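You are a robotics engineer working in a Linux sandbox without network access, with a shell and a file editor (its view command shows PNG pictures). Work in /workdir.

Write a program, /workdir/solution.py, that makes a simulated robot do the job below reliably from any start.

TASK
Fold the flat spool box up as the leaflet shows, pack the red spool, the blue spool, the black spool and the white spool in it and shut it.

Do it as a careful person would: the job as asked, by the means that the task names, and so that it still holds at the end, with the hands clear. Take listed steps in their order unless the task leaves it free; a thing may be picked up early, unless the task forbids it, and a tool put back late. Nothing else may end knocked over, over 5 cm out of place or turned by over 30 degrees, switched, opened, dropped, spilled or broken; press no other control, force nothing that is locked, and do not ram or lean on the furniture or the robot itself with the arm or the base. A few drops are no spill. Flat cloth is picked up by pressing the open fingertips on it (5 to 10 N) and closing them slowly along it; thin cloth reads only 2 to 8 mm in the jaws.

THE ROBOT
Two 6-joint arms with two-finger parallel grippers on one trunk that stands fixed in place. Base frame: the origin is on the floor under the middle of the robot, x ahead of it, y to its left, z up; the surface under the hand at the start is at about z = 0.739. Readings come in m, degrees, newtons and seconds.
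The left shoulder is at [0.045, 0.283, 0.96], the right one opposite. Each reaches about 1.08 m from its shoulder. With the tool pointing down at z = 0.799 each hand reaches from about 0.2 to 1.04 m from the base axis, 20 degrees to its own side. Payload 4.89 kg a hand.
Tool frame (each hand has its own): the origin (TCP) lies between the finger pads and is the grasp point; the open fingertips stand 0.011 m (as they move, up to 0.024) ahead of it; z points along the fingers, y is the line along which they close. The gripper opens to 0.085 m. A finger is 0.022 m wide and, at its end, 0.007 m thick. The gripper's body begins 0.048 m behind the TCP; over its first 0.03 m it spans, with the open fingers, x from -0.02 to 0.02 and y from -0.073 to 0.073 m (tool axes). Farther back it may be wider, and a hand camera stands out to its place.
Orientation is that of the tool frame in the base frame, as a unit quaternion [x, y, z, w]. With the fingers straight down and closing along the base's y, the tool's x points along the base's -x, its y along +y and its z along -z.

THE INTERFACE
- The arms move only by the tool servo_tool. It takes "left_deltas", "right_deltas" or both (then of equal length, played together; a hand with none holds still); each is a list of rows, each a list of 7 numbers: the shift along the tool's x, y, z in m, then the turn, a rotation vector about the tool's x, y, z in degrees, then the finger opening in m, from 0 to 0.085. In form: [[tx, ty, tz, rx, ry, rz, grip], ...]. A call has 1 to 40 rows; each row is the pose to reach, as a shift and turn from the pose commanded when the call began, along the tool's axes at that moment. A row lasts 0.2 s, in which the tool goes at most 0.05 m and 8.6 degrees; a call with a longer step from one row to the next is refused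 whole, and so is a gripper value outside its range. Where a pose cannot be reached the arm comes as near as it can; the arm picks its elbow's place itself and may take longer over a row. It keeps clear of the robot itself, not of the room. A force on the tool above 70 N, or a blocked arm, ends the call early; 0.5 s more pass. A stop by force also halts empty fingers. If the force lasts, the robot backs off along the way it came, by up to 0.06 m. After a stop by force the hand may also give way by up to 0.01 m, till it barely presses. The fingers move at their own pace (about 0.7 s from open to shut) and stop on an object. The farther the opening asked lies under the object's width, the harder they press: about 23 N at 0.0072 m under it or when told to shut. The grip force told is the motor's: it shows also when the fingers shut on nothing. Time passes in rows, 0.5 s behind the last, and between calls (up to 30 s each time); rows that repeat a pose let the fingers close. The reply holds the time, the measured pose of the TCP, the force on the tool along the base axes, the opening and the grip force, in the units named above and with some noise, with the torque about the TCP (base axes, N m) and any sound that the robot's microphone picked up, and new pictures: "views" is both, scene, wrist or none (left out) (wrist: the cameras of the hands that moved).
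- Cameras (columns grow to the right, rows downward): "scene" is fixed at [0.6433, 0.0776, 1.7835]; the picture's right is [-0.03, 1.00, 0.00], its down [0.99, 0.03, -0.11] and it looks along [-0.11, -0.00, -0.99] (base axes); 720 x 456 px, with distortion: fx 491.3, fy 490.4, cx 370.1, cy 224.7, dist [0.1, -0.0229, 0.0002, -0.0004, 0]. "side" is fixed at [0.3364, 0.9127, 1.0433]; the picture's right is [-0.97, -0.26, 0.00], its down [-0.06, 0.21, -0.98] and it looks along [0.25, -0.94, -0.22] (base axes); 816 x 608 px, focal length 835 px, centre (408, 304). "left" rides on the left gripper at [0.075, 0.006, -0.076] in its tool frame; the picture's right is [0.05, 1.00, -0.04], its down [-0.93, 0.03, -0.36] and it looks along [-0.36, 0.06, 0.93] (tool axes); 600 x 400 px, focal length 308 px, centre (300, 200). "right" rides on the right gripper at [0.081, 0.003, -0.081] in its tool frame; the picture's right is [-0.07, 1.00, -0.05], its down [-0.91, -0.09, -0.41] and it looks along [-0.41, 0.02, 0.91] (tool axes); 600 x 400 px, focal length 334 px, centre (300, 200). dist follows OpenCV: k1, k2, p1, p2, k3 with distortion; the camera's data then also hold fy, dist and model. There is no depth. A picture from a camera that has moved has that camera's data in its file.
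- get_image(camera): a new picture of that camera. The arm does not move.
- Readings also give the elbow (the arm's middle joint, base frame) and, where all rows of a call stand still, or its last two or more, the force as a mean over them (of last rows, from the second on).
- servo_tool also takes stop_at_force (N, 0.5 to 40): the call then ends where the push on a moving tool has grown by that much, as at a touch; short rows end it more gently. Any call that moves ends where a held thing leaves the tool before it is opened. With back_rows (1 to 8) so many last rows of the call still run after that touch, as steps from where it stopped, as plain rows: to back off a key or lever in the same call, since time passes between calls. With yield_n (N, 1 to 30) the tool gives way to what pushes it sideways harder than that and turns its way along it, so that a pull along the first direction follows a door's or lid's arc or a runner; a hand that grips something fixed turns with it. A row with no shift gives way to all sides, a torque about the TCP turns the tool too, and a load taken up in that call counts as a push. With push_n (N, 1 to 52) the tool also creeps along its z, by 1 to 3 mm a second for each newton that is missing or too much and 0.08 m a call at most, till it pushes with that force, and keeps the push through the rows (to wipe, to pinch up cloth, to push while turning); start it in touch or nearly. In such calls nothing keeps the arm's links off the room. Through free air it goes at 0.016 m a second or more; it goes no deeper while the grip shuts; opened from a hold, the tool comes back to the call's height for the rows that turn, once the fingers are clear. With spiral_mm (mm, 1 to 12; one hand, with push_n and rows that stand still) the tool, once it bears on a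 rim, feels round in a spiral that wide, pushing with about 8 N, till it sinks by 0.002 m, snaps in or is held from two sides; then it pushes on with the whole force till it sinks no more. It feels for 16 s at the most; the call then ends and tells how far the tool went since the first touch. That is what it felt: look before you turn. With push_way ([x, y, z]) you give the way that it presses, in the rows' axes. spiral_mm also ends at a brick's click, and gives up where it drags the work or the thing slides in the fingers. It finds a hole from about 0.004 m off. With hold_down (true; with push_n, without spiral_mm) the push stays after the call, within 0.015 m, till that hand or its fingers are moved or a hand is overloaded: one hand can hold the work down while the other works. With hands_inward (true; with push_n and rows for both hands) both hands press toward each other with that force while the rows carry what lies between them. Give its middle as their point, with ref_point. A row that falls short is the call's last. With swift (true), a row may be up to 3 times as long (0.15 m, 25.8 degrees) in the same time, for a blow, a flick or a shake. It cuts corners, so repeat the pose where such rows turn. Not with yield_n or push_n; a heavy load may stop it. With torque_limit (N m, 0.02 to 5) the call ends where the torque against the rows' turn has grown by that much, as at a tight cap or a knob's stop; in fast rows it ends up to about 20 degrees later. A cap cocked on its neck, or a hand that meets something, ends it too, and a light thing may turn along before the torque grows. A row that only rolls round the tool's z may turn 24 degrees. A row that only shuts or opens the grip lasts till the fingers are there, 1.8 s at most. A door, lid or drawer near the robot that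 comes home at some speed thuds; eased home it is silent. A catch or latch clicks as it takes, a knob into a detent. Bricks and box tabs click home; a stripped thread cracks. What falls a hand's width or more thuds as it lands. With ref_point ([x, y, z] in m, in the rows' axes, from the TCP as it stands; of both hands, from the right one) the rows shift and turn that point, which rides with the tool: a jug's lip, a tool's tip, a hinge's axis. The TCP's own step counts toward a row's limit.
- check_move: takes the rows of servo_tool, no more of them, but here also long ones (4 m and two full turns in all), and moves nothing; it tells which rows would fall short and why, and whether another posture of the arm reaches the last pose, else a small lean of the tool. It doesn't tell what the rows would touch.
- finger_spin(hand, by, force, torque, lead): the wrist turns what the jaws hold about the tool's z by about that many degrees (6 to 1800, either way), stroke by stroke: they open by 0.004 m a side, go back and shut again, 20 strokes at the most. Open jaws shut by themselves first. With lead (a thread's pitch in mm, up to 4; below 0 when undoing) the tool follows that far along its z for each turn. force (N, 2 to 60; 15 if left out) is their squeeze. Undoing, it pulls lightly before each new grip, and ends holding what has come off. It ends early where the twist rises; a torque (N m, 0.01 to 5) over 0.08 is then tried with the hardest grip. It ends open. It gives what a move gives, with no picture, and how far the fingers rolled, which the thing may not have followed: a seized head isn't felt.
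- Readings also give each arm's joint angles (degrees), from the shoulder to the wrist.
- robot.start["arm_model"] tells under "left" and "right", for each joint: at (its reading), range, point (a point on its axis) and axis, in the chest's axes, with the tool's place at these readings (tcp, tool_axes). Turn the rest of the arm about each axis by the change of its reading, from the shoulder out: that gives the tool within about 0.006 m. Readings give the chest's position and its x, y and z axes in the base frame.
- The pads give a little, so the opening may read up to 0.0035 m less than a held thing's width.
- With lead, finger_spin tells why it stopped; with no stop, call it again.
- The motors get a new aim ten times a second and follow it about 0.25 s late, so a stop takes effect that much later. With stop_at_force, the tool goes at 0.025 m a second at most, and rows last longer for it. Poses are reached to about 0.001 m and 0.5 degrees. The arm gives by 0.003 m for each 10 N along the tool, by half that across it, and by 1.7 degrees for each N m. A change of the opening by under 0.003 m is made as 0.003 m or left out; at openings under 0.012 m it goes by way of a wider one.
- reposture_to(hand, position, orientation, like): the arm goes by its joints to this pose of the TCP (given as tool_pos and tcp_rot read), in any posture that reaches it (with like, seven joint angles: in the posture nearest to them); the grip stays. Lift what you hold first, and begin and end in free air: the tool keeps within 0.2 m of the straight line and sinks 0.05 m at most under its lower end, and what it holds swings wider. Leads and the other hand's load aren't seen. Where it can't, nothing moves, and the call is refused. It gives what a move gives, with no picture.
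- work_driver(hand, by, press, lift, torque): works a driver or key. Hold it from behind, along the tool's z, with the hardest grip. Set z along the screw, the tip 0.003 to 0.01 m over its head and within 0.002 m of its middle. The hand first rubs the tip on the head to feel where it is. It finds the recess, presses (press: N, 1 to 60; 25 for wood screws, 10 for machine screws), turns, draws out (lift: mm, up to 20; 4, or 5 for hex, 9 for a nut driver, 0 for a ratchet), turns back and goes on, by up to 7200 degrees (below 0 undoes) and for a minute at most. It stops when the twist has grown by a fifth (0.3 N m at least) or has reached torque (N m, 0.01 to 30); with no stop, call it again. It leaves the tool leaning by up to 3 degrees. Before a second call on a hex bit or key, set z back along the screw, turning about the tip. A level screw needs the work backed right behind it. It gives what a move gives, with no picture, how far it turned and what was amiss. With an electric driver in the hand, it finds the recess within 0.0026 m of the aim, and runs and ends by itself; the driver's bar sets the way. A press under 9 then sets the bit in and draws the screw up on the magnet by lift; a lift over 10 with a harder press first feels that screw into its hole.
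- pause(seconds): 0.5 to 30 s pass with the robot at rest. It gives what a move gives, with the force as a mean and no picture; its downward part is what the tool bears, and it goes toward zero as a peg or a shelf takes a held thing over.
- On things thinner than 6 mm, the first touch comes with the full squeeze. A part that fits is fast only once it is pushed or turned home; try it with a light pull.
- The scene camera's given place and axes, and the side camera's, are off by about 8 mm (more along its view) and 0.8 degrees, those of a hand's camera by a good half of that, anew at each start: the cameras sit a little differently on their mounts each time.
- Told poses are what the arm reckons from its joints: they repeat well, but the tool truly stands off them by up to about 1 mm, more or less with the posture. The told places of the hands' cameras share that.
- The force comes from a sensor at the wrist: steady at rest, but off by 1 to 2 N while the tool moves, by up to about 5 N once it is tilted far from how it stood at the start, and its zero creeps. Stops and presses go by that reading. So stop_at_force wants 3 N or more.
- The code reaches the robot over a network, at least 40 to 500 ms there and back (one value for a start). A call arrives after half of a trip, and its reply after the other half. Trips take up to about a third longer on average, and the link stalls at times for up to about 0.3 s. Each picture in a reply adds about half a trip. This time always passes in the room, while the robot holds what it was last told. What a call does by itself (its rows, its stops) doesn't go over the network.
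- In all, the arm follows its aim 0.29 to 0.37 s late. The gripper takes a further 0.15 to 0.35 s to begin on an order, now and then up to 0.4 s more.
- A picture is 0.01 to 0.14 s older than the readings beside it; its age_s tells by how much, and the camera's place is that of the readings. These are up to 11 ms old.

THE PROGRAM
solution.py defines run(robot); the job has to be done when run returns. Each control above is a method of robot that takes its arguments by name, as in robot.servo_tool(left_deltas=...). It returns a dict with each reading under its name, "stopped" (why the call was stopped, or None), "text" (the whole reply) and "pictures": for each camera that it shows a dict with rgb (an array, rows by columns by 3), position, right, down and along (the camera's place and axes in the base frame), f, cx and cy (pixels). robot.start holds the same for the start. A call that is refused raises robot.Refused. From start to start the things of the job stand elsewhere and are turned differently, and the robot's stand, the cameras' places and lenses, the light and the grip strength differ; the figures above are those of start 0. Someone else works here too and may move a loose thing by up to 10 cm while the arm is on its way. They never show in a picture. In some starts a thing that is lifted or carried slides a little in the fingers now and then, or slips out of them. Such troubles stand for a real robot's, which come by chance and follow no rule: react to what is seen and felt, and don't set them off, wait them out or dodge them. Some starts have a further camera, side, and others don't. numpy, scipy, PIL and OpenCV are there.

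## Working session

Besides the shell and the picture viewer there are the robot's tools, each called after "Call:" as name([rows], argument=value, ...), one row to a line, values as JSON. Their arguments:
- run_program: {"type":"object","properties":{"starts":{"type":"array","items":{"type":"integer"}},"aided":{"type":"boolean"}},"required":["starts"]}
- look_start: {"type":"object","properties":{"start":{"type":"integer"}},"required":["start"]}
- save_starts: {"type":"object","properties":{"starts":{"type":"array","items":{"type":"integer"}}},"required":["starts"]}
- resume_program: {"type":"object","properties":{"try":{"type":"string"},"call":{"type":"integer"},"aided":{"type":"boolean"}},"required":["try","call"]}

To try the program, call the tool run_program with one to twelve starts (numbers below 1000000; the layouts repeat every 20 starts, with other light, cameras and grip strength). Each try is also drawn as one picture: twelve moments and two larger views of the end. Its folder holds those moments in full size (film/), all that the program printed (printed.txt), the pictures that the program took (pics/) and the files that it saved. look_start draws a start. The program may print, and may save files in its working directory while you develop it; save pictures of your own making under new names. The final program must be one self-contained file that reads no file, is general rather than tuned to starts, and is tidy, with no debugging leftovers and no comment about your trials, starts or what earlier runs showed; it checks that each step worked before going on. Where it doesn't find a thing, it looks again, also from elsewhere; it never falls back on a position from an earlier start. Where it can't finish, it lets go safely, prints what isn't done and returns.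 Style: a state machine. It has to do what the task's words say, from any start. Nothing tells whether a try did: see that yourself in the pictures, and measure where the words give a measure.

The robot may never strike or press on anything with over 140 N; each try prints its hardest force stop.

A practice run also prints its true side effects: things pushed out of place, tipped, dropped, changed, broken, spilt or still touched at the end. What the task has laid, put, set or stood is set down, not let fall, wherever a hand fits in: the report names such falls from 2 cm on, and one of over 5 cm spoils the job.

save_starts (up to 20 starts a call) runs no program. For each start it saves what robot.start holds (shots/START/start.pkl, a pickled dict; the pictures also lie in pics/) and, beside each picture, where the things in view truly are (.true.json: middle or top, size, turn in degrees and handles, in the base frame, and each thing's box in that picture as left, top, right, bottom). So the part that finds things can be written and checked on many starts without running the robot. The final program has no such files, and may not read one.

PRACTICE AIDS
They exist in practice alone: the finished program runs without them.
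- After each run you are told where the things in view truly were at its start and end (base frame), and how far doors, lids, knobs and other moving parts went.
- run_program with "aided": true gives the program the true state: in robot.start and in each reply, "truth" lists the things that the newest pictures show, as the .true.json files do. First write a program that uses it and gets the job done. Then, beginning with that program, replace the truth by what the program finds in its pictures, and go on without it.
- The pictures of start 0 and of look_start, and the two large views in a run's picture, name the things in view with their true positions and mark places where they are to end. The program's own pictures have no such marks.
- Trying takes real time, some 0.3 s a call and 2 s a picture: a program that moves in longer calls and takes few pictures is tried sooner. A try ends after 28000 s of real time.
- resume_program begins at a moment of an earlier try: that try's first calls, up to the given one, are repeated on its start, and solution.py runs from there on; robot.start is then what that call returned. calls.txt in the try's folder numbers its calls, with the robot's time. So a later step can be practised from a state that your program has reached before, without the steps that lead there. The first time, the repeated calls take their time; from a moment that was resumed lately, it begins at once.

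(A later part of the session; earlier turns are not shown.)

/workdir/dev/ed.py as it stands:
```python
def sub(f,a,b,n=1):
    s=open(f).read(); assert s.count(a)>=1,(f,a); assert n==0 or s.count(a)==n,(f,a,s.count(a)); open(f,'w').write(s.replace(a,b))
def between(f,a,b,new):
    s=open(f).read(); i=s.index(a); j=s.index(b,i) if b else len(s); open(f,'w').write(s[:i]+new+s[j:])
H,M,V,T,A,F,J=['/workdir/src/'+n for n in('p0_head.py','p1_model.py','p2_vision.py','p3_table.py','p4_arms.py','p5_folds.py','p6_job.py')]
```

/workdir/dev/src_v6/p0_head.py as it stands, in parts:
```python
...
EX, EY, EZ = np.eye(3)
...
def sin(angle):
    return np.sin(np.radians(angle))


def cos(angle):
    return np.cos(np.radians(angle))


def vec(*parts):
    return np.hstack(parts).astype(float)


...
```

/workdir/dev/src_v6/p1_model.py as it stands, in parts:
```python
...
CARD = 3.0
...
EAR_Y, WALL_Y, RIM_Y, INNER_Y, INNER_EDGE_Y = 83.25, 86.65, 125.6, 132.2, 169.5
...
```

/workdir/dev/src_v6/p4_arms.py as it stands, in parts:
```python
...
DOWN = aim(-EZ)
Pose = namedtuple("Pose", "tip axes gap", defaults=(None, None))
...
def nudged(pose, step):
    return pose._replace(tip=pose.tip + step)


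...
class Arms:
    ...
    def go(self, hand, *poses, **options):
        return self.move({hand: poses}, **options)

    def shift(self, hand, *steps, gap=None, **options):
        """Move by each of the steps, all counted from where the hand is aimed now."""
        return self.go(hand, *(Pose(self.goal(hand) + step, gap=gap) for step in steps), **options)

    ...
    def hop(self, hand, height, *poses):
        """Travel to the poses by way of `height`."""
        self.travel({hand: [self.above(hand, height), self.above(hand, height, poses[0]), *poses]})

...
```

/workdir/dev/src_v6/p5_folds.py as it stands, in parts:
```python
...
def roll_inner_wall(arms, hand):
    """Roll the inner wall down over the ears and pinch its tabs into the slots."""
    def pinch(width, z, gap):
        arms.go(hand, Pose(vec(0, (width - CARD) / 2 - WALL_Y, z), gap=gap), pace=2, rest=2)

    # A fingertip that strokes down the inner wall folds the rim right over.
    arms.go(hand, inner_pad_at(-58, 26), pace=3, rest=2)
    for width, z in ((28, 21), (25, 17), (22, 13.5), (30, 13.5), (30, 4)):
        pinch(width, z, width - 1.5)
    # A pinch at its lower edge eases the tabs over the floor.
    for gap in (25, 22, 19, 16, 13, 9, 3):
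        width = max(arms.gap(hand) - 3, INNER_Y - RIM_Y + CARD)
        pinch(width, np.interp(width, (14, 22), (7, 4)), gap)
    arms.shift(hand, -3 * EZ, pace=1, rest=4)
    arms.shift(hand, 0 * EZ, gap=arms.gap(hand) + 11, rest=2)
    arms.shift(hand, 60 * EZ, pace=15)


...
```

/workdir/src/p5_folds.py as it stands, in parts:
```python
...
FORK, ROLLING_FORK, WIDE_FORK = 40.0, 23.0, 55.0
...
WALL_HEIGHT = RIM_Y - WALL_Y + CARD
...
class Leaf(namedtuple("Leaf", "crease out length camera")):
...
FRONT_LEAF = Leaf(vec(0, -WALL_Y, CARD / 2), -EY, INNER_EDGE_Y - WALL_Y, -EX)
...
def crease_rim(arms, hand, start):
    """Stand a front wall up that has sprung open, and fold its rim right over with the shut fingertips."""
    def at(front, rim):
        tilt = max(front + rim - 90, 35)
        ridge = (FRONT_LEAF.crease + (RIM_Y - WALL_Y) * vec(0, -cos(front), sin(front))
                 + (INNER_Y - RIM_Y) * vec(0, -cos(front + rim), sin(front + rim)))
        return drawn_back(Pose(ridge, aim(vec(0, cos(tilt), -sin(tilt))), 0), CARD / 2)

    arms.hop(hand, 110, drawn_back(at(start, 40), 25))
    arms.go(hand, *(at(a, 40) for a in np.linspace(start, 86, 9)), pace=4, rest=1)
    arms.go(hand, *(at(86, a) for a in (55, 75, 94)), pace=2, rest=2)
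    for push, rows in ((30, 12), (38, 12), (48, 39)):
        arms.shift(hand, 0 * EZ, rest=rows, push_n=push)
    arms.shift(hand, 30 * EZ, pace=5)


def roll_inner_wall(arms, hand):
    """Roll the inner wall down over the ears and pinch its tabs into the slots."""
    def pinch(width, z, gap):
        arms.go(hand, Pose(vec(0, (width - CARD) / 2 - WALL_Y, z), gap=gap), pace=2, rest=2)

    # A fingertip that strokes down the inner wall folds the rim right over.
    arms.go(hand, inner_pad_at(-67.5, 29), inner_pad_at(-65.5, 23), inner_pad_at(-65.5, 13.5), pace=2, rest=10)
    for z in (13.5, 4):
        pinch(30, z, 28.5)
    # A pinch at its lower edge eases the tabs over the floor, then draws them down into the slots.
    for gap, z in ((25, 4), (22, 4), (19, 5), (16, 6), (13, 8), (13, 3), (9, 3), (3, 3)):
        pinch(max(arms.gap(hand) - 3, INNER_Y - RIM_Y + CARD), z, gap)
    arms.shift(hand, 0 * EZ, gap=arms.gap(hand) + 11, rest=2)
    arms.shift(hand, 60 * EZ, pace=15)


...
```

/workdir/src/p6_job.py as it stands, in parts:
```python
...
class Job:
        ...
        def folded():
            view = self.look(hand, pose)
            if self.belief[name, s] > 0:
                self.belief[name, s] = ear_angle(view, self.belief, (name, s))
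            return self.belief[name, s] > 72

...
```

```bash
cd /workdir && python3 - <<'E'
exec(open('dev/ed.py').read())
between(F,'''    # A pinch at its lower edge eases''','''    arms.shift(hand, 0 * EZ, gap=arms.gap(hand) + 11, rest=2)''','''    # A pinch at its lower edge eases the tabs over the floor.
    for gap in (25, 22, 19, 16, 13, 9, 3):
        width = max(arms.gap(hand) - 3, INNER_Y - RIM_Y + CARD)
        pinch(width, np.interp(width, (14, 22), (7, 4)), gap)
    arms.shift(hand, -3 * EZ, pace=1, rest=4)
''')
sub(F,"((30, 12), (38, 12), (48, 39))","((30, 12), (38, 12), (50, 39))")
E
cat dev/build.py dev/hook.py
```

```text
"""build.py [final] [stop=state] [troubles=n] [resume=try:call]"""
import sys,glob,pickle,zlib,base64
A=dict((a.split('=')+[1])[:2] for a in sys.argv[1:])
s=''.join(open(f).read() for f in sorted(glob.glob('/workdir/src/p*.py')))
if 'final' not in A:
    D={k:(int(v) if k=='troubles' else v) for k,v in A.items()}
    if 'resume' in A:
        t,n=A['resume'].split(':'); P=pickle.load(open(f'/workdir/runs/{t}/dev.pkl','rb')); d=P['states'][int(n)]
        for f in sorted(glob.glob(f"/workdir/runs/*_{t.split('_')[1]}/dev.pkl")):
            Q=pickle.load(open(f,'rb'))
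            if 'table' in Q: d['table']=Q['table']
        D.update(resume=d['state'],n=int(n),data=base64.b64encode(zlib.compress(pickle.dumps(d))).decode())
    s+=f'\nDEV={D!r}\n'+open('/workdir/dev/hook.py').read()
compile(s,'solution.py','exec'); open('/workdir/solution.py','w').write(s)

# ---- dev hook
import pickle, base64, zlib, traceback, inspect
np.set_printoptions(precision=1,suppress=True,linewidth=200)
_NAMES={'front':'front wall','rim':'wall top','inner':'inner wall','back':'back wall','lid':'lid','flap':'lid flap'}
def _tp(T):
    M={('flat spool box','centre'):0,('left side','pivot'):-81.5,('right side','pivot'):81.5,('front wall','pivot'):-86.6j,('back wall','pivot'):86.6j}
    flat=lambda n:abs(T.get(n,{'now':9})['now'])<2
    if flat('back wall'): M.update({('lid','pivot'):125.7j,('lid flap','pivot'):288.6j,('left lid wing','pivot'):-77.1+207.2j,('right lid wing','pivot'):77.1+207.2j})
    if flat('front wall'): M.update({('wall top','pivot'):-125.6j})
    K=[k for k in M if k[0] in T]
    A=np.array([M[k] for k in K]); B=np.array([T[k[0]][k[1]][:2] for k in K])@[1000,1000j]
    a=np.angle(np.sum((B-B.mean())*np.conj(A-A.mean()))+57**2*np.exp(1j*np.radians(T['flat spool box']['yaw']))); c=B.mean()-A.mean()*np.exp(1j*a)
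    return np.array([c.real,c.imag,np.degrees(a)])
class _Spy:
    def __init__(s,r): s.r=r; s.start=r.start; s.Refused=r.Refused; s.n=DEV.get('n',0); s.T={}; s.log=open('log.txt','w'); s.job=None; s.t=0
    def __getattr__(s,name):
        def f(**kw):
            r=getattr(s.r,name)(**kw); s.n+=1; s.t=r.get('t',s.t)
            if r.get('truth'): s.T={t['name'].replace('flat spool box ',''):t for t in r['truth']}
            st=[x for x in inspect.stack(0)[1:7] if x.function not in('move','go','shift','travel','hop','pause','touch','view')]
            hs=[h for h in HANDS if h+'_deltas' in kw or name=='pause']; F=s.job.arms.frame; o=f"{s.n} {s.t:.0f} {st[0].function} {name[:3]}"
            for h in hs:
                R=Rotation.from_quat(r[h+'_tcp_rot']).as_matrix(); g=1000*r[h+'_opening']
                o+=f" {h[0]}{F.from_base(1000*np.array(r[h+'_tool_pos'])+R[:,2]*tip_ahead(g))} F{np.array(r[h+'_ft_force'])@F.axes} g{g:.1f}"
            if s.job.holder and s.job.holder not in hs and name!='get_image': o+=f" H{(np.array(r[s.job.holder+'_ft_force'])@F.axes).astype(int)}"
            X=[l[:150] for l in r['text'].split('\n') if not l.startswith(('left_','right_','chest','t:','left joints','right joints','stopped in row','stops so far'))]
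            print(' '.join(o.split()),(r.get('stopped') or '')[:60],X if X and name!='get_image' else '',file=s.log,flush=True)
            if name!='get_image' and st[0].function in DEV.get('trace','').split(','):
                q=s.r.get_image(camera=hs[0]); s.n+=1; U={t['name'].replace('flat spool box ',''):t for t in q['truth']}
                print(f"{s.n} 0 trace get",file=s.log)
                print(' '.join(o.split()[:1]+o.split(' H[')[0].split()[4:]),'>',*[U[k]['now'] if k in U else '-' for k in('front wall','wall top','inner wall','left front ear','right front ear')],'STOP'*bool(r.get('stopped')),'CLICK'*r['text'].count('click'))
            return r
        return f
_run=run; _look=Job.look; _init=Job.__init__; _fit=fit_box; _S={}; _D={'looks':[],'states':{}}
def fit_box(*a,**k):
    r=_fit(*a,**k); _S.setdefault('sup',[]).append(int(r[1])); return r
_os=outline_seen
def outline_seen(*a):
    r=_os(*a); _S.setdefault('sup',[]).append('c%.2f'%r); return r
def _cmp(j,tag):
    sp=j.arms.robot; T=sp.T; b=j.belief; o=f"{sp.n} {tag} sup{_S.pop('sup','')}"
    if 'flat spool box' in T:
        tp=_tp(T); o+=f" err{vec(box_frame(b).from_base(vec(tp[:2],0))[:2],wrap(tp[2]-b['yaw']))}"
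    o+=f" at{vec(b['x'],b['y'],b['yaw'])}"
    for n,*_ in PANELS:
        tn=_NAMES.get(n) if isinstance(n,str) else ('right ' if n[1]*b['side']>0 else 'left ')+n[0].replace('wing','lid wing')
        t=T[tn]['now'] if tn in T else np.nan; old=_S.get(n,(0,0))
        if abs(b[n]-old[0])>1.5 or abs(t-old[1])>1.5:
            o+=f" {n if isinstance(n,str) else n[0].replace(' ear','E')+'+-'[n[1]<0]}={b[n]:.0f}"+(f"/{t:.0f}" if t==t else ''); _S[n]=(b[n],t if t==t else old[1])
    print(' '.join(o.split()))
def _lk(j,*a,**k):
    before=dict(j.belief)
    try: return _look(j,*a,**k)
    finally:
        _cmp(j,'look'); _D['looks'].append((j.arms.robot.n,before,a[2:],dict(j.belief),j.arms.robot.T))
Job.look=_lk
def _wrap(name):
    f=getattr(Job,name)
    def g(j):
        sp=j.arms.robot
        if DEV.get('resume'):
            st=DEV.pop('resume'); d=pickle.loads(zlib.decompress(base64.b64decode(DEV['data'])))
            j.belief,j.palettes,j.holder=d['belief'],d['palettes'],d['holder']; j.spools={k:Spool(*v[:3],k) for k,v in d['spools'].items()}; j.arms.aimed=d['aimed']
            j.table=TableMap.__new__(TableMap); j.table.to_edge,j.table.to_tall=[np.cumsum(a,1)/2. for a in d['table']]; j.use_box_frame()
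            return State[st.upper()]
        if name==DEV.get('stop'): raise KeyboardInterrupt
        _S['k',name]=_S.get(('k',name),0)+1
        print(f"== {name} call {sp.n} t {sp.t:.0f}")
        _D['states'][sp.n]=dict(state=name,belief=dict(j.belief),palettes=j.palettes,holder=j.holder,spools={k:tuple(v) for k,v in j.spools.items()},aimed=dict(j.arms.aimed))
        try: r=f(j)
        except (Trouble,sp.Refused) as e:
            _S['bad']=_S.get('bad',0)+1
            if _S['bad']>=DEV.get('troubles',1): print('TROUBLE',sp.n,e); raise KeyboardInterrupt
            raise
        if name=='survey':
            _cmp(j,'survey z%.1f s%.4f'%(j.belief['z'],j.belief['scale'])); print({k[:3]:(*map(int,v.place),round(float(v.score),2)) for k,v in j.spools.items()},j.table.blank_route(j.belief)[-1])
            _D['table']=[np.diff(np.round(np.clip(a,-200,200)*2),axis=1,prepend=0).astype(np.int16) for a in(j.table.to_edge,j.table.to_tall)]
        return r
    setattr(Job,name,g)
for _s in list(State)[:-1]: _wrap(_s.name.lower())
def _in(j,r): _init(j,r); r.job=j
Job.__init__=_in
def run(robot):
    sp=_Spy(robot)
    try: _run(sp)
    except KeyboardInterrupt: pass
    except Exception: print(traceback.format_exc()[-900:])
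    print('end',sp.n,sp.t); pickle.dump(_D,open('dev.pkl','wb'))
    for c in ('side','scene'):
        try: robot.get_image(camera=c)
        except Exception: pass
    print('.'*1500)
```

```bash
cd /workdir && cat >> dev/hook.py <<'E'
if DEV.get('bad'):
    _roll=roll_inner_wall
    def roll_inner_wall(arms,hand):
        if _S.get('badly'): return _roll(arms,hand)
        _S['badly']=1
        arms.go(hand,Pose(vec(0,-70,26),DOWN,40),Pose(vec(0,-70,8),DOWN,40),pace=3,rest=2)
        for gap in (30,22,17): arms.go(hand,Pose(vec(0,(gap-3)/2-WALL_Y,7),gap=gap),pace=2,rest=2)
        arms.shift(hand,-6*EY,gap=45,rest=2); arms.shift(hand,vec(0,-10,60),pace=8)
    _tip=tip_inner_wall
    def tip_inner_wall(arms,hand,start):
        if _S.get('badly'): return _tip(arms,hand,start)
        def pad(y,z): return Pose(vec(0,y-20,z),DOWN,40)
        def behind(a): return pad(-WALL_Y-FRONT_LEAF.length*cos(a)-13,FRONT_LEAF.length*sin(a)-12.5)
        def over(a,lever=40): return pad(-WALL_Y+lever*sin(a)-1.5*cos(a)-7,WALL_HEIGHT-1.5+lever*cos(a)+1.5*sin(a))
        arms.hop(hand,110,nudged(behind(start-4),-11*EY))
        arms.go(hand,*map(behind,np.linspace(start-4,90,9)),rest=1)
        arms.go(hand,*map(over,(20,40,60,75,90)),pace=3,rest=2)
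E
python3 dev/build.py stop=back_ears troubles=2 bad=1 trace=roll_inner_wall,crease_rim,stand_bent_wall
```

```text
(no output)
```

Call:
run_program(starts=[115,22,28,11,104,107], aided=true)

```text
start 115: the program ran to its end; ended at 474 s after 217 calls; force stops 0; side effects: reel box is still touched; picture: runs/060_start115/film.png
truly, at the start (base frame, m): flat spool box middle [0.71, -0.219, 0.735], turned 6.0 degrees; red spool middle [0.691, 0.228, 0.747], turned -103.0 degrees; flat spool box inside top [0.71, -0.217, 0.737], turned 6.0 degrees; blue spool middle [0.526, -0.356, 0.747], turned 78.0 degrees; black spool middle [0.788, 0.211, 0.747], turned -39.0 degrees; white spool middle [0.727, -0.429, 0.747], turned -117.0 degrees; flat spool box left front ear middle [0.62, -0.336, 0.735], turned to 0.0 degrees (shut 90.0, open 0.0); flat spool box lid flap middle [0.679, 0.084, 0.735], turned to 0.0 degrees (shut 90.0, open 0.0); flat spool box left lid wing middle [0.597, -0.019, 0.735], turned to 0.0 degrees (shut 90.0, open 0.0); flat spool box left side middle [0.609, -0.229, 0.735], turned to 0.0 degrees (shut 90.0, open 0.0); flat spool box inner wall middle [0.725, -0.369, 0.735], turned to 0.0 degrees (shut 90.0, open 0.0); flat spool box wall top middle [0.723, -0.347, 0.735], turned to 0.0 degrees (shut 90.0, open 0.0); flat spool box lid middle [0.689, -0.012, 0.735], turned to 0.0 degrees (shut 90.0, open 0.0); flat spool box front wall middle [0.721, -0.324, 0.735], turned to -0.0 degrees (shut 90.0, open 0.0); flat spool box left back ear middle [0.599, -0.124, 0.735], turned to 0.0 degrees (shut 90.0, open 0.0); flat spool box right lid wing middle [0.78, 0.0, 0.735], turned to 0.0 degrees (shut 90.0, open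 0.0)
truly, at the end (base frame, m): flat spool box middle [0.663, -0.07, 0.735], turned 0.0 degrees; flat spool box inside top [0.663, -0.068, 0.737], turned 0.0 degrees; blue spool middle [0.526, -0.356, 0.747], turned 78.0 degrees; black spool middle [0.593, -0.423, 0.747], turned -39.0 degrees; flat spool box back wall middle [0.663, 0.037, 0.735], turned to 0.0 degrees (shut 90.0, open 0.0); flat spool box right back ear middle [0.749, 0.035, 0.755], turned to -10.4 degrees (shut 90.0, open 0.0); flat spool box left back ear middle [0.575, 0.035, 0.755], turned to -15.6 degrees (shut 90.0, open 0.0); flat spool box left side middle [0.581, -0.07, 0.755], turned to 88.9 degrees (shut 90.0, open 0.0); flat spool box right side middle [0.744, -0.07, 0.755], turned to 88.9 degrees (shut 90.0, open 0.0); flat spool box wall top middle [0.663, -0.153, 0.775], turned to 88.9 degrees (shut 90.0, open 0.0); flat spool box lid middle [0.663, 0.138, 0.735], turned to -0.0 degrees (shut 90.0, open 0.0); flat spool box inner wall middle [0.663, -0.149, 0.755], turned to 90.0 degrees (shut 90.0, open 0.0); flat spool box front wall middle [0.663, -0.157, 0.755], turned to 89.2 degrees (shut 90.0, open 0.0); flat spool box right front ear middle [0.72, -0.153, 0.755], turned to 89.5 degrees (shut 90.0, open 0.0); flat spool box left front ear middle [0.605, -0.153, 0.755], turned to 89.5 degrees (shut 90.0, open 0.0); flat spool box left lid wing middle [0.571, 0.14, 0.735], turned to 0.0 degrees (shut 90.0, open 0.0)
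truly, parts that move: flat spool box left front ear turns from 90 (shut) to 0 (open) degrees: 0 at the start, -33.4 to 142.9 on the way, 89.5 at the end; flat spool box lid flap turns from 90 (shut) to 0 (open) degrees: 0 at the start, 0 to 0 on the way, 0 at the end; flat spool box left lid wing turns from 90 (shut) to 0 (open) degrees: 0 at the start, 0 to 0 on the way, 0 at the end; flat spool box left side turns from 90 (shut) to 0 (open) degrees: 0 at the start, 0 to 147.6 on the way, 88.9 at the end; flat spool box inner wall turns from 90 (shut) to 0 (open) degrees: 0 at the start, 0 to 107.8 on the way, 90 at the end; flat spool box wall top turns from 90 (shut) to 0 (open) degrees: 0 at the start, 0 to 97.8 on the way, 88.9 at the end; flat spool box lid turns from 90 (shut) to 0 (open) degrees: 0 at the start, 0 to 0 on the way, -0 at the end; flat spool box front wall turns from 90 (shut) to 0 (open) degrees: -0 at the start, -0 to 91.1 on the way, 89.2 at the end
7 -113.7 81.1] F[0.8 0.7 0.2] g55.2 > 52.3 57.0 55.3 85.2 84.4  
181 r[ -3.1 -113.8 34.2] F[1.4 0.8 0.7] g55.2 > 52.3 57.0 55.3 85.2 84.4  
183 r[ 0.4 -68.1 51.5] F[ 1. -2. -0.9] g55.5 > 87.1 56.9 55.3 89.2 89.1  
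185 r[ 0.4 -75.6 45.4] F[ 1.7 -1.2 1.6] g34.8 > 88.0 55.6 55.3 89.3 89.8  
187 r[ 0.2 -79.7 41.5] F[ 1.5 -0.7 0.2] g22.8 > 88.3 55.2 55.3 89.3 90.1  
189 r[ -0. -78.3 34.3] F[ 1.4 -2.2 -0.7] g22.8 > 88.1 62.5 64.4 89.3 91.3  
191 r[ 0.3 -77.6 15.1] F[ 1. -1. 2.6] g23.2 > 88.6 73.4 80.4 90.6 90.6  
202 r[ -0. -84. 7.9] F[-2.6 -1.7 8.4] g9.2 > 89.7 75.7 104.6 89.5 89.5  
204 r[ -0.1 -83.4 8.1] F[ 0.4 0.6 -0.1] g20.4 > 89.4 76.8 101.9 89.5 89.5  
206 r[ -0.3 -83.5 64.8] F[ 0.9 0. -0.7] g20.4 > 89.4 77.1 101.6 89.5 89.5  
209 look sup[341, 232, 232, 234, 'c0.89'] err[ 0.2 -0.7 -0.1] at[662.4 -69. -0.1] front=88/89 rim=90/77 inner=90/101 side+=89/88 frontE+=90/90
215 look sup[336, 227, 227, 227, 'c0.89'] err[ 0.4 -0.9 0. ] at[662.4 -68.9 -0. ] rim=90/89 inner=90/90
end 215 473.4
............................................................................................................................................................................................................................................................................................................................................................................................................................................................................................................................................................................................................................................................................................................................................................................................................................................................................................................................................................................................................................................................................................................................................................................................................................................................................................................................................................................................................................................................................................................................................................

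start 22: the program ran to its end; ended at 489 s after 217 calls; force stops 0; side effects: reel box is still touched; picture: runs/060_start22/film.png
truly, at the start (base frame, m): flat spool box middle [0.637, 0.029, 0.749], turned 168.0 degrees; red spool middle [0.757, -0.225, 0.76], turned 15.0 degrees; flat spool box inside top [0.637, 0.027, 0.75], turned 168.0 degrees; blue spool middle [0.772, -0.398, 0.76], turned -24.0 degrees; black spool middle [0.494, 0.359, 0.76], turned -44.0 degrees; white spool middle [0.647, 0.305, 0.76], turned 11.0 degrees; flat spool box lid middle [0.595, -0.174, 0.749], turned to 0.0 degrees (shut 90.0, open 0.0); flat spool box left lid wing middle [0.685, -0.195, 0.749], turned to 0.0 degrees (shut 90.0, open 0.0); flat spool box lid flap middle [0.576, -0.269, 0.749], turned to 0.0 degrees (shut 90.0, open 0.0); flat spool box back wall middle [0.616, -0.075, 0.749], turned to -0.0 degrees (shut 90.0, open 0.0); flat spool box right lid wing middle [0.505, -0.158, 0.749], turned to 0.0 degrees (shut 90.0, open 0.0); flat spool box left back ear middle [0.715, -0.095, 0.749], turned to 0.0 degrees (shut 90.0, open 0.0); flat spool box right back ear middle [0.517, -0.054, 0.749], turned to 0.0 degrees (shut 90.0, open 0.0); flat spool box right front ear middle [0.56, 0.155, 0.749], turned to 0.0 degrees (shut 90.0, open 0.0); flat spool box left side middle [0.736, 0.008, 0.749], turned to 0.0 degrees (shut 90.0, open 0.0); flat spool box right side middle [0.538, 0.05, 0.749], turned to 0.0 degrees (shut 90.0, open 0.0)
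truly, at the end (base frame, m): flat spool box middle [0.622, 0.07, 0.749], turned -180.0 degrees; red spool middle [0.502, 0.267, 0.76], turned 15.0 degrees; flat spool box inside top [0.622, 0.068, 0.75], turned -180.0 degrees; blue spool middle [0.813, 0.294, 0.76], turned -24.0 degrees; black spool middle [0.494, 0.359, 0.76], turned -44.0 degrees; white spool middle [0.719, 0.303, 0.76], turned 11.0 degrees; flat spool box back wall middle [0.622, -0.036, 0.749], turned to 0.0 degrees (shut 90.0, open 0.0); flat spool box left back ear middle [0.708, -0.035, 0.768], turned to -10.0 degrees (shut 90.0, open 0.0); flat spool box right back ear middle [0.533, -0.034, 0.768], turned to -21.9 degrees (shut 90.0, open 0.0); flat spool box left side middle [0.704, 0.07, 0.769], turned to 89.2 degrees (shut 90.0, open 0.0); flat spool box right side middle [0.54, 0.07, 0.769], turned to 89.8 degrees (shut 90.0, open 0.0); flat spool box wall top middle [0.622, 0.154, 0.788], turned to 91.8 degrees (shut 90.0, open 0.0); flat spool box lid middle [0.623, -0.137, 0.749], turned to -0.0 degrees (shut 90.0, open 0.0); flat spool box inner wall middle [0.622, 0.15, 0.769], turned to 87.1 degrees (shut 90.0, open 0.0); flat spool box front wall middle [0.622, 0.157, 0.769], turned to 89.2 degrees (shut 90.0, open 0.0); flat spool box left lid wing middle [0.715, -0.139, 0.749], turned to -0.0 degrees (shut 90.0, open 0.0)
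truly, parts that move: flat spool box lid turns from 90 (shut) to 0 (open) degrees: 0 at the start, 0 to 0.2 on the way, -0 at the end; flat spool box left lid wing turns from 90 (shut) to 0 (open) degrees: 0 at the start, 0 to 0 on the way, -0 at the end; flat spool box lid flap turns from 90 (shut) to 0 (open) degrees: 0 at the start, 0 to 0 on the way, 0 at the end; flat spool box back wall turns from 90 (shut) to 0 (open) degrees: -0 at the start, -0.2 to 0.1 on the way, 0 at the end; flat spool box right lid wing turns from 90 (shut) to 0 (open) degrees: 0 at the start, 0 to 0 on the way, 0 at the end; flat spool box left back ear turns from 90 (shut) to 0 (open) degrees: 0 at the start, -23.6 to 0 on the way, -10 at the end; flat spool box right back ear turns from 90 (shut) to 0 (open) degrees: 0 at the start, -44.7 to 0 on the way, -21.9 at the end; flat spool box right front ear turns from 90 (shut) to 0 (open) degrees: 0 at the start, -44.7 to 141.8 on the way, 89.5 at the end
82.6] F[ 0.1 -2. -0.2] g55.7 > 52.3 57.1 30.5 84.6 86.3  
181 l[ -2.6 -113.5 35.9] F[-0.4 -1.8 1.4] g55.7 > 51.8 59.5 30.9 84.6 86.3  
183 l[ -0.1 -68.5 51.2] F[ 0.5 -5.1 -0.6] g56.0 > 86.6 57.1 31.3 89.0 89.2  
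185 l[ 0.1 -76.2 44.9] F[-2.7 -3.4 0.3] g33.9 > 88.3 56.1 31.3 90.8 89.4  
187 l[ 0.1 -79.8 41.7] F[-1.3 -4. 1.3] g23.0 > 89.0 55.7 31.3 91.6 89.4  
189 l[ 0.1 -78.1 34.6] F[ 0.4 -2.3 2.1] g23.0 > 88.9 79.2 41.1 93.0 89.9  
191 l[ -0.1 -77.2 15.5] F[-0.3 -1.1 4.8] g23.7 > 90.0 96.6 52.7 91.2 89.6  
202 l[ -0.1 -84.3 7.7] F[ -3. -12.3 10.6] g9.3 > 90.5 81.4 99.3 89.8 89.8  
204 l[ -0.1 -84.3 7.7] F[-0.7 -0.9 -0.6] g19.8 > 89.3 81.6 97.3 89.5 89.5  
206 l[ 0.1 -80.4 63.4] F[-0.1 -0.7 -1.1] g20.5 > 89.3 81.6 97.3 89.5 89.5  
209 look sup[327, 204, 204, 226, 'c0.79'] err[-0.9 -0.9 -0.1] at[622.9 69. 180.2] front=88/89 rim=90/82 inner=90/97 side+=89/88 frontE+=90/90
215 look sup[337, 221, 221, 231, 'c0.80'] err[-0.9 -1. -0.2] at[622.7 69. 180.2] rim=90/92 inner=90/87
end 215 488.6
............................................................................................................................................................................................................................................................................................................................................................................................................................................................................................................................................................................................................................................................................................................................................................................................................................................................................................................................................................................................................................................................................................................................................................................................................................................................................................................................................................................................................................................................................................................................................................

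start 28: the program ran to its end; ended at 464 s after 205 calls; force stops 0; side effects: reel box is still touched; picture: runs/060_start28/film.png
truly, at the start (base frame, m): flat spool box middle [0.665, -0.031, 0.733], turned 36.0 degrees; red spool middle [0.662, -0.301, 0.744], turned 128.0 degrees; flat spool box inside top [0.664, -0.029, 0.735], turned 36.0 degrees; blue spool middle [0.778, -0.37, 0.744], turned 89.0 degrees; black spool middle [0.573, 0.493, 0.744], turned 43.0 degrees; white spool middle [0.518, 0.33, 0.744], turned -134.0 degrees; flat spool box left front ear middle [0.646, -0.177, 0.733], turned to 0.0 degrees (shut 90.0, open 0.0); flat spool box right lid wing middle [0.617, 0.193, 0.733], turned to 0.0 degrees (shut 90.0, open 0.0); flat spool box left side middle [0.583, -0.09, 0.733], turned to 0.0 degrees (shut 90.0, open 0.0); flat spool box front wall middle [0.727, -0.117, 0.733], turned to -0.0 degrees (shut 90.0, open 0.0); flat spool box right back ear middle [0.685, 0.114, 0.733], turned to 0.0 degrees (shut 90.0, open 0.0); flat spool box wall top middle [0.74, -0.136, 0.733], turned to 0.0 degrees (shut 90.0, open 0.0); flat spool box inner wall middle [0.753, -0.154, 0.733], turned to 0.0 degrees (shut 90.0, open 0.0); flat spool box lid middle [0.544, 0.138, 0.733], turned to 0.0 degrees (shut 90.0, open 0.0); flat spool box lid flap middle [0.487, 0.216, 0.733], turned to 0.0 degrees (shut 90.0, open 0.0); flat spool box left back ear middle [0.521, -0.004, 0.733], turned to 0.0 degrees (shut 90.0, open 0.0)
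truly, at the end (base frame, m): flat spool box middle [0.624, -0.069, 0.733], turned 0.0 degrees; red spool middle [0.72, -0.3, 0.744], turned 128.0 degrees; flat spool box inside top [0.624, -0.068, 0.735], turned 0.0 degrees; blue spool middle [0.778, -0.37, 0.744], turned 89.0 degrees; black spool middle [0.538, -0.288, 0.744], turned 43.0 degrees; white spool middle [0.831, -0.233, 0.744], turned -133.0 degrees; flat spool box back wall middle [0.625, 0.037, 0.733], turned to 0.0 degrees (shut 90.0, open 0.0); flat spool box right back ear middle [0.711, 0.035, 0.753], turned to -9.2 degrees (shut 90.0, open 0.0); flat spool box left back ear middle [0.537, 0.036, 0.753], turned to -16.9 degrees (shut 90.0, open 0.0); flat spool box right side middle [0.706, -0.07, 0.753], turned to 88.9 degrees (shut 90.0, open 0.0); flat spool box left side middle [0.543, -0.069, 0.753], turned to 89.1 degrees (shut 90.0, open 0.0); flat spool box wall top middle [0.624, -0.153, 0.773], turned to 88.2 degrees (shut 90.0, open 0.0); flat spool box lid middle [0.626, 0.138, 0.733], turned to -0.0 degrees (shut 90.0, open 0.0); flat spool box inner wall middle [0.624, -0.149, 0.754], turned to 90.8 degrees (shut 90.0, open 0.0); flat spool box front wall middle [0.624, -0.156, 0.753], turned to 89.2 degrees (shut 90.0, open 0.0); flat spool box right front ear middle [0.682, -0.153, 0.753], turned to 89.5 degrees (shut 90.0, open 0.0)
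truly, parts that move: flat spool box left front ear turns from 90 (shut) to 0 (open) degrees: 0 at the start, -35.7 to 141.3 on the way, 89.5 at the end; flat spool box right lid wing turns from 90 (shut) to 0 (open) degrees: 0 at the start, 0 to 0 on the way, 0 at the end; flat spool box left side turns from 90 (shut) to 0 (open) degrees: 0 at the start, 0 to 148.1 on the way, 89.1 at the end; flat spool box front wall turns from 90 (shut) to 0 (open) degrees: -0 at the start, -0.1 to 91.1 on the way, 89.2 at the end; flat spool box right back ear turns from 90 (shut) to 0 (open) degrees: 0 at the start, -22.3 to 0 on the way, -9.2 at the end; flat spool box wall top turns from 90 (shut) to 0 (open) degrees: 0 at the start, 0 to 98.4 on the way, 88.2 at the end; flat spool box inner wall turns from 90 (shut) to 0 (open) degrees: 0 at the start, 0 to 108 on the way, 90.8 at the end; flat spool box lid turns from 90 (shut) to 0 (open) degrees: 0 at the start, 0 to 0.1 on the way, -0 at the end
114.5 82.1] F[ 0.6 -0.3 0.5] g55.0 > 52.2 57.4 28.9 85.4 84.1  
169 r[ -2.5 -114.3 35.8] F[ 0.3 -0.5 1.8] g55.0 > 52.2 59.4 30.2 85.4 84.1  
171 r[ 0.6 -67.7 51.7] F[-0.4 -3.2 -1.1] g56.0 > 87.2 56.8 30.8 89.2 90.1  
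173 r[ 0.5 -75.4 45.3] F[-0.3 -1.7 1.7] g33.9 > 88.2 55.5 30.8 89.3 91.3  
175 r[ 0.2 -79. 41.5] F[ 1.3 -2.1 2.2] g23.0 > 89.0 55.1 30.8 89.4 92.2  
177 r[ 0.6 -77.6 34.6] F[ 0.9 -1.1 2. ] g23.7 > 88.3 79.3 41.1 90.8 92.3  
179 r[ 0.4 -76.8 15.6] F[ 1.2 -0.7 4.4] g24.0 > 89.2 96.8 51.8 89.7 90.1  
190 r[ 0.2 -83.2 5.5] F[-1.6 1.4 1.6] g9.3 > 89.9 72.3 107.9 89.5 89.5  
192 r[ 0.2 -82.6 4.6] F[ 0.8 -0.2 0.1] g20.5 > 89.4 76.0 102.6 89.5 89.5  
194 r[ 0.2 -82.8 64.4] F[ 0.7 -0.1 -0.1] g20.5 > 89.4 76.8 101.9 89.5 89.5  
197 look sup[319, 202, 198, 203, 'c0.77'] err[-1.4 0.1 0.1] at[625.8 -69.5 -0.4] front=90/89 rim=90/77 inner=90/102 side+=90/88 frontE+=90/90
203 look sup[317, 196, 197, 196, 'c0.80'] err[-1.6 0.1 0. ] at[626. -69.6 -0.3] rim=90/88 inner=90/91
end 203 463.0
............................................................................................................................................................................................................................................................................................................................................................................................................................................................................................................................................................................................................................................................................................................................................................................................................................................................................................................................................................................................................................................................................................................................................................................................................................................................................................................................................................................................................................................................................................................................................................

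start 11: the program ran to its end; ended at 575 s after 236 calls; force stops 0; side effects: reel box is still touched; picture: runs/060_start11/film.png
truly, at the start (base frame, m): flat spool box middle [0.61, 0.093, 0.745], turned 6.0 degrees; red spool middle [0.812, 0.125, 0.757], turned -21.0 degrees; flat spool box inside top [0.61, 0.094, 0.747], turned 6.0 degrees; blue spool middle [0.754, -0.163, 0.757], turned 177.0 degrees; black spool middle [0.829, 0.429, 0.757], turned 22.0 degrees; white spool middle [0.815, 0.254, 0.757], turned -63.0 degrees; flat spool box lid flap middle [0.576, 0.395, 0.745], turned to 0.0 degrees (shut 90.0, open 0.0); flat spool box left front ear middle [0.522, -0.025, 0.745], turned to 0.0 degrees (shut 90.0, open 0.0); flat spool box inner wall middle [0.627, -0.058, 0.745], turned to 0.0 degrees (shut 90.0, open 0.0); flat spool box wall top middle [0.625, -0.036, 0.745], turned to 0.0 degrees (shut 90.0, open 0.0); flat spool box lid middle [0.587, 0.299, 0.745], turned to 0.0 degrees (shut 90.0, open 0.0); flat spool box right lid wing middle [0.678, 0.312, 0.745], turned to 0.0 degrees (shut 90.0, open 0.0); flat spool box front wall middle [0.622, -0.013, 0.745], turned to -0.0 degrees (shut 90.0, open 0.0); flat spool box left lid wing middle [0.496, 0.291, 0.745], turned to 0.0 degrees (shut 90.0, open 0.0); flat spool box left side middle [0.51, 0.081, 0.745], turned to 0.0 degrees (shut 90.0, open 0.0); flat spool box right front ear middle [0.723, -0.003, 0.745], turned to 0.0 degrees (shut 90.0, open 0.0)
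truly, at the end (base frame, m): flat spool box middle [0.653, -0.071, 0.745], turned 0.0 degrees; red spool middle [0.567, -0.287, 0.757], turned -21.0 degrees; flat spool box inside top [0.653, -0.069, 0.747], turned 0.0 degrees; blue spool middle [0.86, -0.184, 0.757], turned 178.0 degrees; black spool middle [0.753, -0.312, 0.757], turned 22.0 degrees; white spool middle [0.832, -0.273, 0.757], turned -62.0 degrees; flat spool box back wall middle [0.653, 0.036, 0.745], turned to 0.0 degrees (shut 90.0, open 0.0); flat spool box right back ear middle [0.738, 0.035, 0.765], turned to -8.3 degrees (shut 90.0, open 0.0); flat spool box left back ear middle [0.565, 0.034, 0.765], turned to -17.0 degrees (shut 90.0, open 0.0); flat spool box right side middle [0.735, -0.07, 0.765], turned to 88.9 degrees (shut 90.0, open 0.0); flat spool box left side middle [0.571, -0.071, 0.765], turned to 88.9 degrees (shut 90.0, open 0.0); flat spool box wall top middle [0.653, -0.154, 0.784], turned to 90.0 degrees (shut 90.0, open 0.0); flat spool box lid middle [0.653, 0.137, 0.745], turned to -0.0 degrees (shut 90.0, open 0.0); flat spool box inner wall middle [0.653, -0.15, 0.765], turned to 89.0 degrees (shut 90.0, open 0.0); flat spool box front wall middle [0.653, -0.157, 0.765], turned to 89.2 degrees (shut 90.0, open 0.0); flat spool box right lid wing middle [0.745, 0.14, 0.745], turned to 0.0 degrees (shut 90.0, open 0.0)
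truly, parts that move: flat spool box lid flap turns from 90 (shut) to 0 (open) degrees: 0 at the start, 0 to 0 on the way, 0 at the end; flat spool box left front ear turns from 90 (shut) to 0 (open) degrees: 0 at the start, -35.6 to 142.1 on the way, 89.5 at the end; flat spool box inner wall turns from 90 (shut) to 0 (open) degrees: 0 at the start, 0 to 109.6 on the way, 89 at the end; flat spool box wall top turns from 90 (shut) to 0 (open) degrees: 0 at the start, 0 to 98.3 on the way, 90 at the end; flat spool box lid turns from 90 (shut) to 0 (open) degrees: 0 at the start, 0 to 0.1 on the way, -0 at the end; flat spool box right lid wing turns from 90 (shut) to 0 (open) degrees: 0 at the start, 0 to 0 on the way, 0 at the end; flat spool box front wall turns from 90 (shut) to 0 (open) degrees: -0 at the start, -0 to 91.1 on the way, 89.2 at the end; flat spool box left lid wing turns from 90 (shut) to 0 (open) degrees: 0 at the start, 0 to 0 on the way, 0 at the end
2.7 -114. 81.1] F[0.5 0. 0.2] g55.0 > 52.3 57.3 34.4 85.4 84.1  
200 r[ -2.3 -114.6 34.2] F[ 0.2 -0.5 0.9] g55.0 > 52.2 57.4 34.4 85.4 84.1  
202 r[ 0.2 -67.6 51.7] F[ 1.5 -3.5 -1.3] g56.0 > 88.9 56.2 34.8 89.4 92.6  
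204 r[ 0.1 -75.8 44.7] F[ 0.9 -1.7 0.9] g34.6 > 88.7 55.4 34.8 89.4 92.1  
206 r[ 0.3 -80.7 41. ] F[ 1.1 -2.1 0.7] g24.0 > 88.0 55.0 34.8 89.3 91.0  
208 r[ 0.1 -78.2 34.4] F[-0.6 -1.3 1. ] g24.0 > 88.8 73.3 46.2 91.1 93.3  
210 r[ 0.9 -77.5 15.7] F[ 0.4 -0.6 4.2] g24.0 > 89.4 92.0 56.5 91.7 91.7  
221 r[ 0.5 -84.8 5.7] F[-0.9 -3.4 4.2] g9.3 > 90.0 71.2 109.0 89.5 89.5  
223 r[ 0.9 -85.1 5.7] F[0.5 0.6 0. ] g20.5 > 89.5 75.6 103.1 89.5 89.5  
225 r[ 0.1 -82.7 64.1] F[ 0.8 0.9 -0.5] g20.5 > 89.4 76.3 102.3 89.5 89.5  
228 look sup[319, 199, 201, 195, 'c0.77'] err[-1.3 0.1 0.1] at[654.6 -70.7 -0. ] front=90/89 rim=90/77 inner=90/102 side+=90/88 frontE+=90/90
234 look sup[318, 198, 201, 193, 'c0.78'] err[-1.6 0.1 0.1] at[654.8 -70.7 0. ] rim=90/90 inner=90/89
end 234 573.9
............................................................................................................................................................................................................................................................................................................................................................................................................................................................................................................................................................................................................................................................................................................................................................................................................................................................................................................................................................................................................................................................................................................................................................................................................................................................................................................................................................................................................................................................................................................................................................

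start 104: the program ran to its end; ended at 528 s after 237 calls; force stops 0; side effects: reel box is still touched; picture: runs/060_start104/film.png
truly, at the start (base frame, m): flat spool box middle [0.733, 0.007, 0.736], turned 148.0 degrees; red spool middle [0.822, -0.252, 0.747], turned 25.0 degrees; flat spool box inside top [0.732, 0.005, 0.737], turned 148.0 degrees; blue spool middle [0.687, 0.267, 0.747], turned 88.0 degrees; black spool middle [0.71, -0.35, 0.747], turned 42.0 degrees; white spool middle [0.846, 0.189, 0.747], turned 62.0 degrees; flat spool box lid flap middle [0.574, -0.252, 0.736], turned to 0.0 degrees (shut 90.0, open 0.0); flat spool box left lid wing middle [0.701, -0.22, 0.736], turned to 0.0 degrees (shut 90.0, open 0.0); flat spool box lid middle [0.624, -0.17, 0.736], turned to 0.0 degrees (shut 90.0, open 0.0); flat spool box right lid wing middle [0.545, -0.124, 0.736], turned to 0.0 degrees (shut 90.0, open 0.0); flat spool box back wall middle [0.677, -0.084, 0.736], turned to -0.0 degrees (shut 90.0, open 0.0); flat spool box left back ear middle [0.763, -0.136, 0.736], turned to 0.0 degrees (shut 90.0, open 0.0); flat spool box right front ear middle [0.703, 0.151, 0.736], turned to 0.0 degrees (shut 90.0, open 0.0); flat spool box right back ear middle [0.592, -0.03, 0.736], turned to 0.0 degrees (shut 90.0, open 0.0); flat spool box right side middle [0.647, 0.06, 0.736], turned to 0.0 degrees (shut 90.0, open 0.0); flat spool box left side middle [0.819, -0.046, 0.736], turned to 0.0 degrees (shut 90.0, open 0.0)
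truly, at the end (base frame, m): flat spool box middle [0.704, 0.07, 0.736], turned -179.0 degrees; red spool middle [0.8, 0.306, 0.747], turned 23.0 degrees; flat spool box inside top [0.704, 0.069, 0.737], turned -179.0 degrees; blue spool middle [0.684, 0.381, 0.747], turned 88.0 degrees; black spool middle [0.778, 0.393, 0.747], turned 38.0 degrees; white spool middle [0.903, 0.253, 0.747], turned 62.0 degrees; flat spool box back wall middle [0.705, -0.036, 0.736], turned to 0.0 degrees (shut 90.0, open 0.0); flat spool box left back ear middle [0.79, -0.034, 0.755], turned to -7.2 degrees (shut 90.0, open 0.0); flat spool box right back ear middle [0.618, -0.035, 0.755], turned to -13.9 degrees (shut 90.0, open 0.0); flat spool box right side middle [0.622, 0.069, 0.756], turned to 89.0 degrees (shut 90.0, open 0.0); flat spool box left side middle [0.786, 0.071, 0.756], turned to 89.0 degrees (shut 90.0, open 0.0); flat spool box wall top middle [0.703, 0.154, 0.775], turned to 89.5 degrees (shut 90.0, open 0.0); flat spool box lid middle [0.706, -0.137, 0.736], turned to -0.0 degrees (shut 90.0, open 0.0); flat spool box inner wall middle [0.703, 0.15, 0.756], turned to 89.4 degrees (shut 90.0, open 0.0); flat spool box front wall middle [0.703, 0.157, 0.756], turned to 89.2 degrees (shut 90.0, open 0.0); flat spool box right lid wing middle [0.614, -0.141, 0.736], turned to 0.0 degrees (shut 90.0, open 0.0)
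truly, parts that move: flat spool box lid flap turns from 90 (shut) to 0 (open) degrees: 0 at the start, 0 to 0 on the way, 0 at the end; flat spool box left lid wing turns from 90 (shut) to 0 (open) degrees: 0 at the start, 0 to 0 on the way, 0 at the end; flat spool box lid turns from 90 (shut) to 0 (open) degrees: 0 at the start, 0 to 0.1 on the way, -0 at the end; flat spool box right lid wing turns from 90 (shut) to 0 (open) degrees: 0 at the start, 0 to 0 on the way, 0 at the end; flat spool box back wall turns from 90 (shut) to 0 (open) degrees: -0 at the start, -0.1 to -0 on the way, 0 at the end; flat spool box left back ear turns from 90 (shut) to 0 (open) degrees: 0 at the start, -19.6 to 0 on the way, -7.2 at the end; flat spool box right front ear turns from 90 (shut) to 0 (open) degrees: 0 at the start, -30 to 143.6 on the way, 89.5 at the end; flat spool box right back ear turns from 90 (shut) to 0 (open) degrees: 0 at the start, -29.9 to 0 on the way, -13.9 at the end
1. ] g55.2 > 52.4 56.9 54.1 85.4 84.9  
201 l[ -2.7 -114.4 33.3] F[-1.6 -0. 1.6] g55.2 > 52.4 56.9 54.0 85.4 84.9  
203 l[ 0.4 -67.6 50.9] F[-0.6 -2.9 -1.2] g56.1 > 88.4 56.1 54.0 91.2 89.3  
205 l[ 0.4 -75.1 44.4] F[-0.1 -1.7 0.8] g34.4 > 89.3 55.1 54.0 92.4 90.2  
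207 l[ -0.2 -79.3 40.6] F[-2. -1.9 1.5] g23.6 > 88.8 54.6 54.0 91.6 89.6  
209 l[ 0.3 -77.9 33.5] F[ 1.4 -1.2 0.6] g23.6 > 88.5 61.6 62.9 92.4 90.2  
211 l[ 0.3 -77. 14.7] F[ 0. -2.7 4.9] g23.9 > 89.3 72.8 78.0 91.6 91.6  
222 l[ -0.4 -84.2 4.5] F[-1.7 -5. 2.7] g9.3 > 90.0 71.4 108.8 89.5 89.5  
224 l[ -0.3 -83.8 4.7] F[-0. 0.1 0.7] g20.5 > 89.5 74.5 104.1 89.5 89.5  
226 l[ 0.2 -83. 63.6] F[ 0.3 0.1 -0.2] g20.5 > 89.5 75.2 103.4 89.5 89.5  
229 look sup[310, 201, 201, 218, 'c0.80'] err[ 0.2 -2.1 0.1] at[703.6 68.2 180.6] front=88/89 rim=90/76 inner=90/103 side+=89/88 frontE+=90/90
235 look sup[306, 196, 198, 214, 'c0.82'] err[-0.2 -2. 0.1] at[703.9 68.3 180.5] rim=90/90 inner=90/89 backE+=-11/-7 side-=89/89
end 235 527.5
............................................................................................................................................................................................................................................................................................................................................................................................................................................................................................................................................................................................................................................................................................................................................................................................................................................................................................................................................................................................................................................................................................................................................................................................................................................................................................................................................................................................................................................................................................................................................................

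start 107: the program ran to its end; ended at 555 s after 234 calls; force stops 0; side effects: reel box is still touched; picture: runs/060_start107/film.png
truly, at the start (base frame, m): flat spool box middle [0.677, -0.178, 0.733], turned 112.0 degrees; red spool middle [0.758, -0.368, 0.744], turned -72.0 degrees; flat spool box inside top [0.675, -0.178, 0.735], turned 112.0 degrees; blue spool middle [0.685, 0.172, 0.744], turned 78.0 degrees; black spool middle [0.638, -0.552, 0.744], turned 132.0 degrees; white spool middle [0.566, 0.15, 0.744], turned -107.0 degrees; flat spool box left back ear middle [0.617, -0.311, 0.733], turned to 0.0 degrees (shut 90.0, open 0.0); flat spool box left lid wing middle [0.516, -0.341, 0.733], turned to 0.0 degrees (shut 90.0, open 0.0); flat spool box left side middle [0.715, -0.272, 0.733], turned to -0.0 degrees (shut 90.0, open 0.0); flat spool box back wall middle [0.578, -0.217, 0.733], turned to -0.0 degrees (shut 90.0, open 0.0); flat spool box lid middle [0.485, -0.255, 0.733], turned to -0.0 degrees (shut 90.0, open 0.0); flat spool box lid flap middle [0.395, -0.291, 0.733], turned to -0.0 degrees (shut 90.0, open 0.0); flat spool box left front ear middle [0.814, -0.231, 0.733], turned to -0.0 degrees (shut 90.0, open 0.0); flat spool box right side middle [0.639, -0.084, 0.733], turned to 0.0 degrees (shut 90.0, open 0.0); flat spool box right back ear middle [0.541, -0.124, 0.733], turned to 0.0 degrees (shut 90.0, open 0.0); flat spool box right front ear middle [0.739, -0.044, 0.733], turned to 0.0 degrees (shut 90.0, open 0.0)
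truly, at the end (base frame, m): flat spool box middle [0.673, 0.071, 0.733], turned -179.0 degrees; red spool middle [0.586, 0.289, 0.744], turned -72.0 degrees; flat spool box inside top [0.673, 0.069, 0.735], turned -179.0 degrees; blue spool middle [0.776, 0.301, 0.744], turned 78.0 degrees; black spool middle [0.88, 0.189, 0.744], turned 132.0 degrees; white spool middle [0.624, 0.38, 0.744], turned -107.0 degrees; flat spool box back wall middle [0.675, -0.036, 0.733], turned to 0.0 degrees (shut 90.0, open 0.0); flat spool box left back ear middle [0.761, -0.033, 0.753], turned to -12.0 degrees (shut 90.0, open 0.0); flat spool box right back ear middle [0.586, -0.035, 0.753], turned to -17.5 degrees (shut 90.0, open 0.0); flat spool box left side middle [0.755, 0.072, 0.753], turned to 89.0 degrees (shut 90.0, open 0.0); flat spool box right side middle [0.592, 0.07, 0.753], turned to 89.1 degrees (shut 90.0, open 0.0); flat spool box wall top middle [0.672, 0.154, 0.773], turned to 89.8 degrees (shut 90.0, open 0.0); flat spool box lid middle [0.676, -0.137, 0.733], turned to -0.0 degrees (shut 90.0, open 0.0); flat spool box inner wall middle [0.672, 0.15, 0.753], turned to 89.1 degrees (shut 90.0, open 0.0); flat spool box front wall middle [0.672, 0.157, 0.753], turned to 89.2 degrees (shut 90.0, open 0.0); flat spool box right front ear middle [0.615, 0.153, 0.753], turned to 89.5 degrees (shut 90.0, open 0.0)
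truly, parts that move: flat spool box left back ear turns from 90 (shut) to 0 (open) degrees: 0 at the start, -26.8 to 0.1 on the way, -12 at the end; flat spool box left lid wing turns from 90 (shut) to 0 (open) degrees: 0 at the start, 0 to 0 on the way, -0 at the end; flat spool box left side turns from 90 (shut) to 0 (open) degrees: -0 at the start, -0 to 145.5 on the way, 89 at the end; flat spool box back wall turns from 90 (shut) to 0 (open) degrees: -0 at the start, -0.8 to -0 on the way, 0 at the end; flat spool box lid turns from 90 (shut) to 0 (open) degrees: -0 at the start, -0 to -0 on the way, -0 at the end; flat spool box lid flap turns from 90 (shut) to 0 (open) degrees: -0 at the start, -0 to -0 on the way, 0 at the end; flat spool box left front ear turns from 90 (shut) to 0 (open) degrees: -0 at the start, -26.8 to 143.2 on the way, 89.5 at the end; flat spool box right side turns from 90 (shut) to 0 (open) degrees: 0 at the start, 0 to 148.4 on the way, 89.1 at the end
 81.1] F[ 0.1 -2.5 -1.5] g55.2 > 52.3 56.9 33.5 84.7 85.5  
198 l[ -2.3 -114.5 35.3] F[-0.1 -2.6 -0.8] g55.2 > 52.2 58.8 33.5 84.7 85.5  
200 l[ 0.7 -67.9 51.1] F[ 0.3 -6.1 -2.4] g55.5 > 89.2 56.3 33.6 91.2 89.4  
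202 l[ 0.6 -75.9 44.6] F[ 0.1 -5. -1.1] g34.1 > 89.8 55.6 33.6 92.2 90.2  
204 l[ 0.3 -79.9 40.8] F[-1. -4.4 -2.5] g23.2 > 89.9 55.1 33.6 92.2 89.8  
206 l[ 0.7 -78.6 34.4] F[ 2.5 -1.9 1.2] g23.6 > 89.1 78.4 43.2 93.1 89.9  
208 l[ 0.5 -77.6 15.2] F[ 0.3 -3.2 4.6] g23.9 > 90.3 94.7 54.6 92.7 90.6  
219 l[ 0.1 -84.9 4.6] F[-2.4 -5.9 4.9] g9.3 > 90.3 72.0 108.3 89.7 89.7  
221 l[ 0.5 -84.7 4.7] F[ 0.9 -0.4 -0.1] g20.1 > 89.4 75.8 102.8 89.5 89.5  
223 l[ 0. -83.4 63.9] F[ 0.5 -0.2 -0.4] g20.5 > 89.4 76.4 102.2 89.5 89.5  
226 look sup[311, 206, 206, 207, 'c0.81'] err[-0. 0.1 0.3] at[673.3 70.6 180.6] front=90/89 rim=90/77 inner=90/102 frontE+=90/90
232 look sup[306, 191, 186, 197, 'c0.82'] err[-0.4 -0.3 0.1] at[673.7 70.5 180.6] rim=90/90 inner=90/89 side+=90/89
end 232 553.4
............................................................................................................................................................................................................................................................................................................................................................................................................................................................................................................................................................................................................................................................................................................................................................................................................................................................................................................................................................................................................................................................................................................................................................................................................................................................................................................................................................................................................................................................................................................................................................
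```

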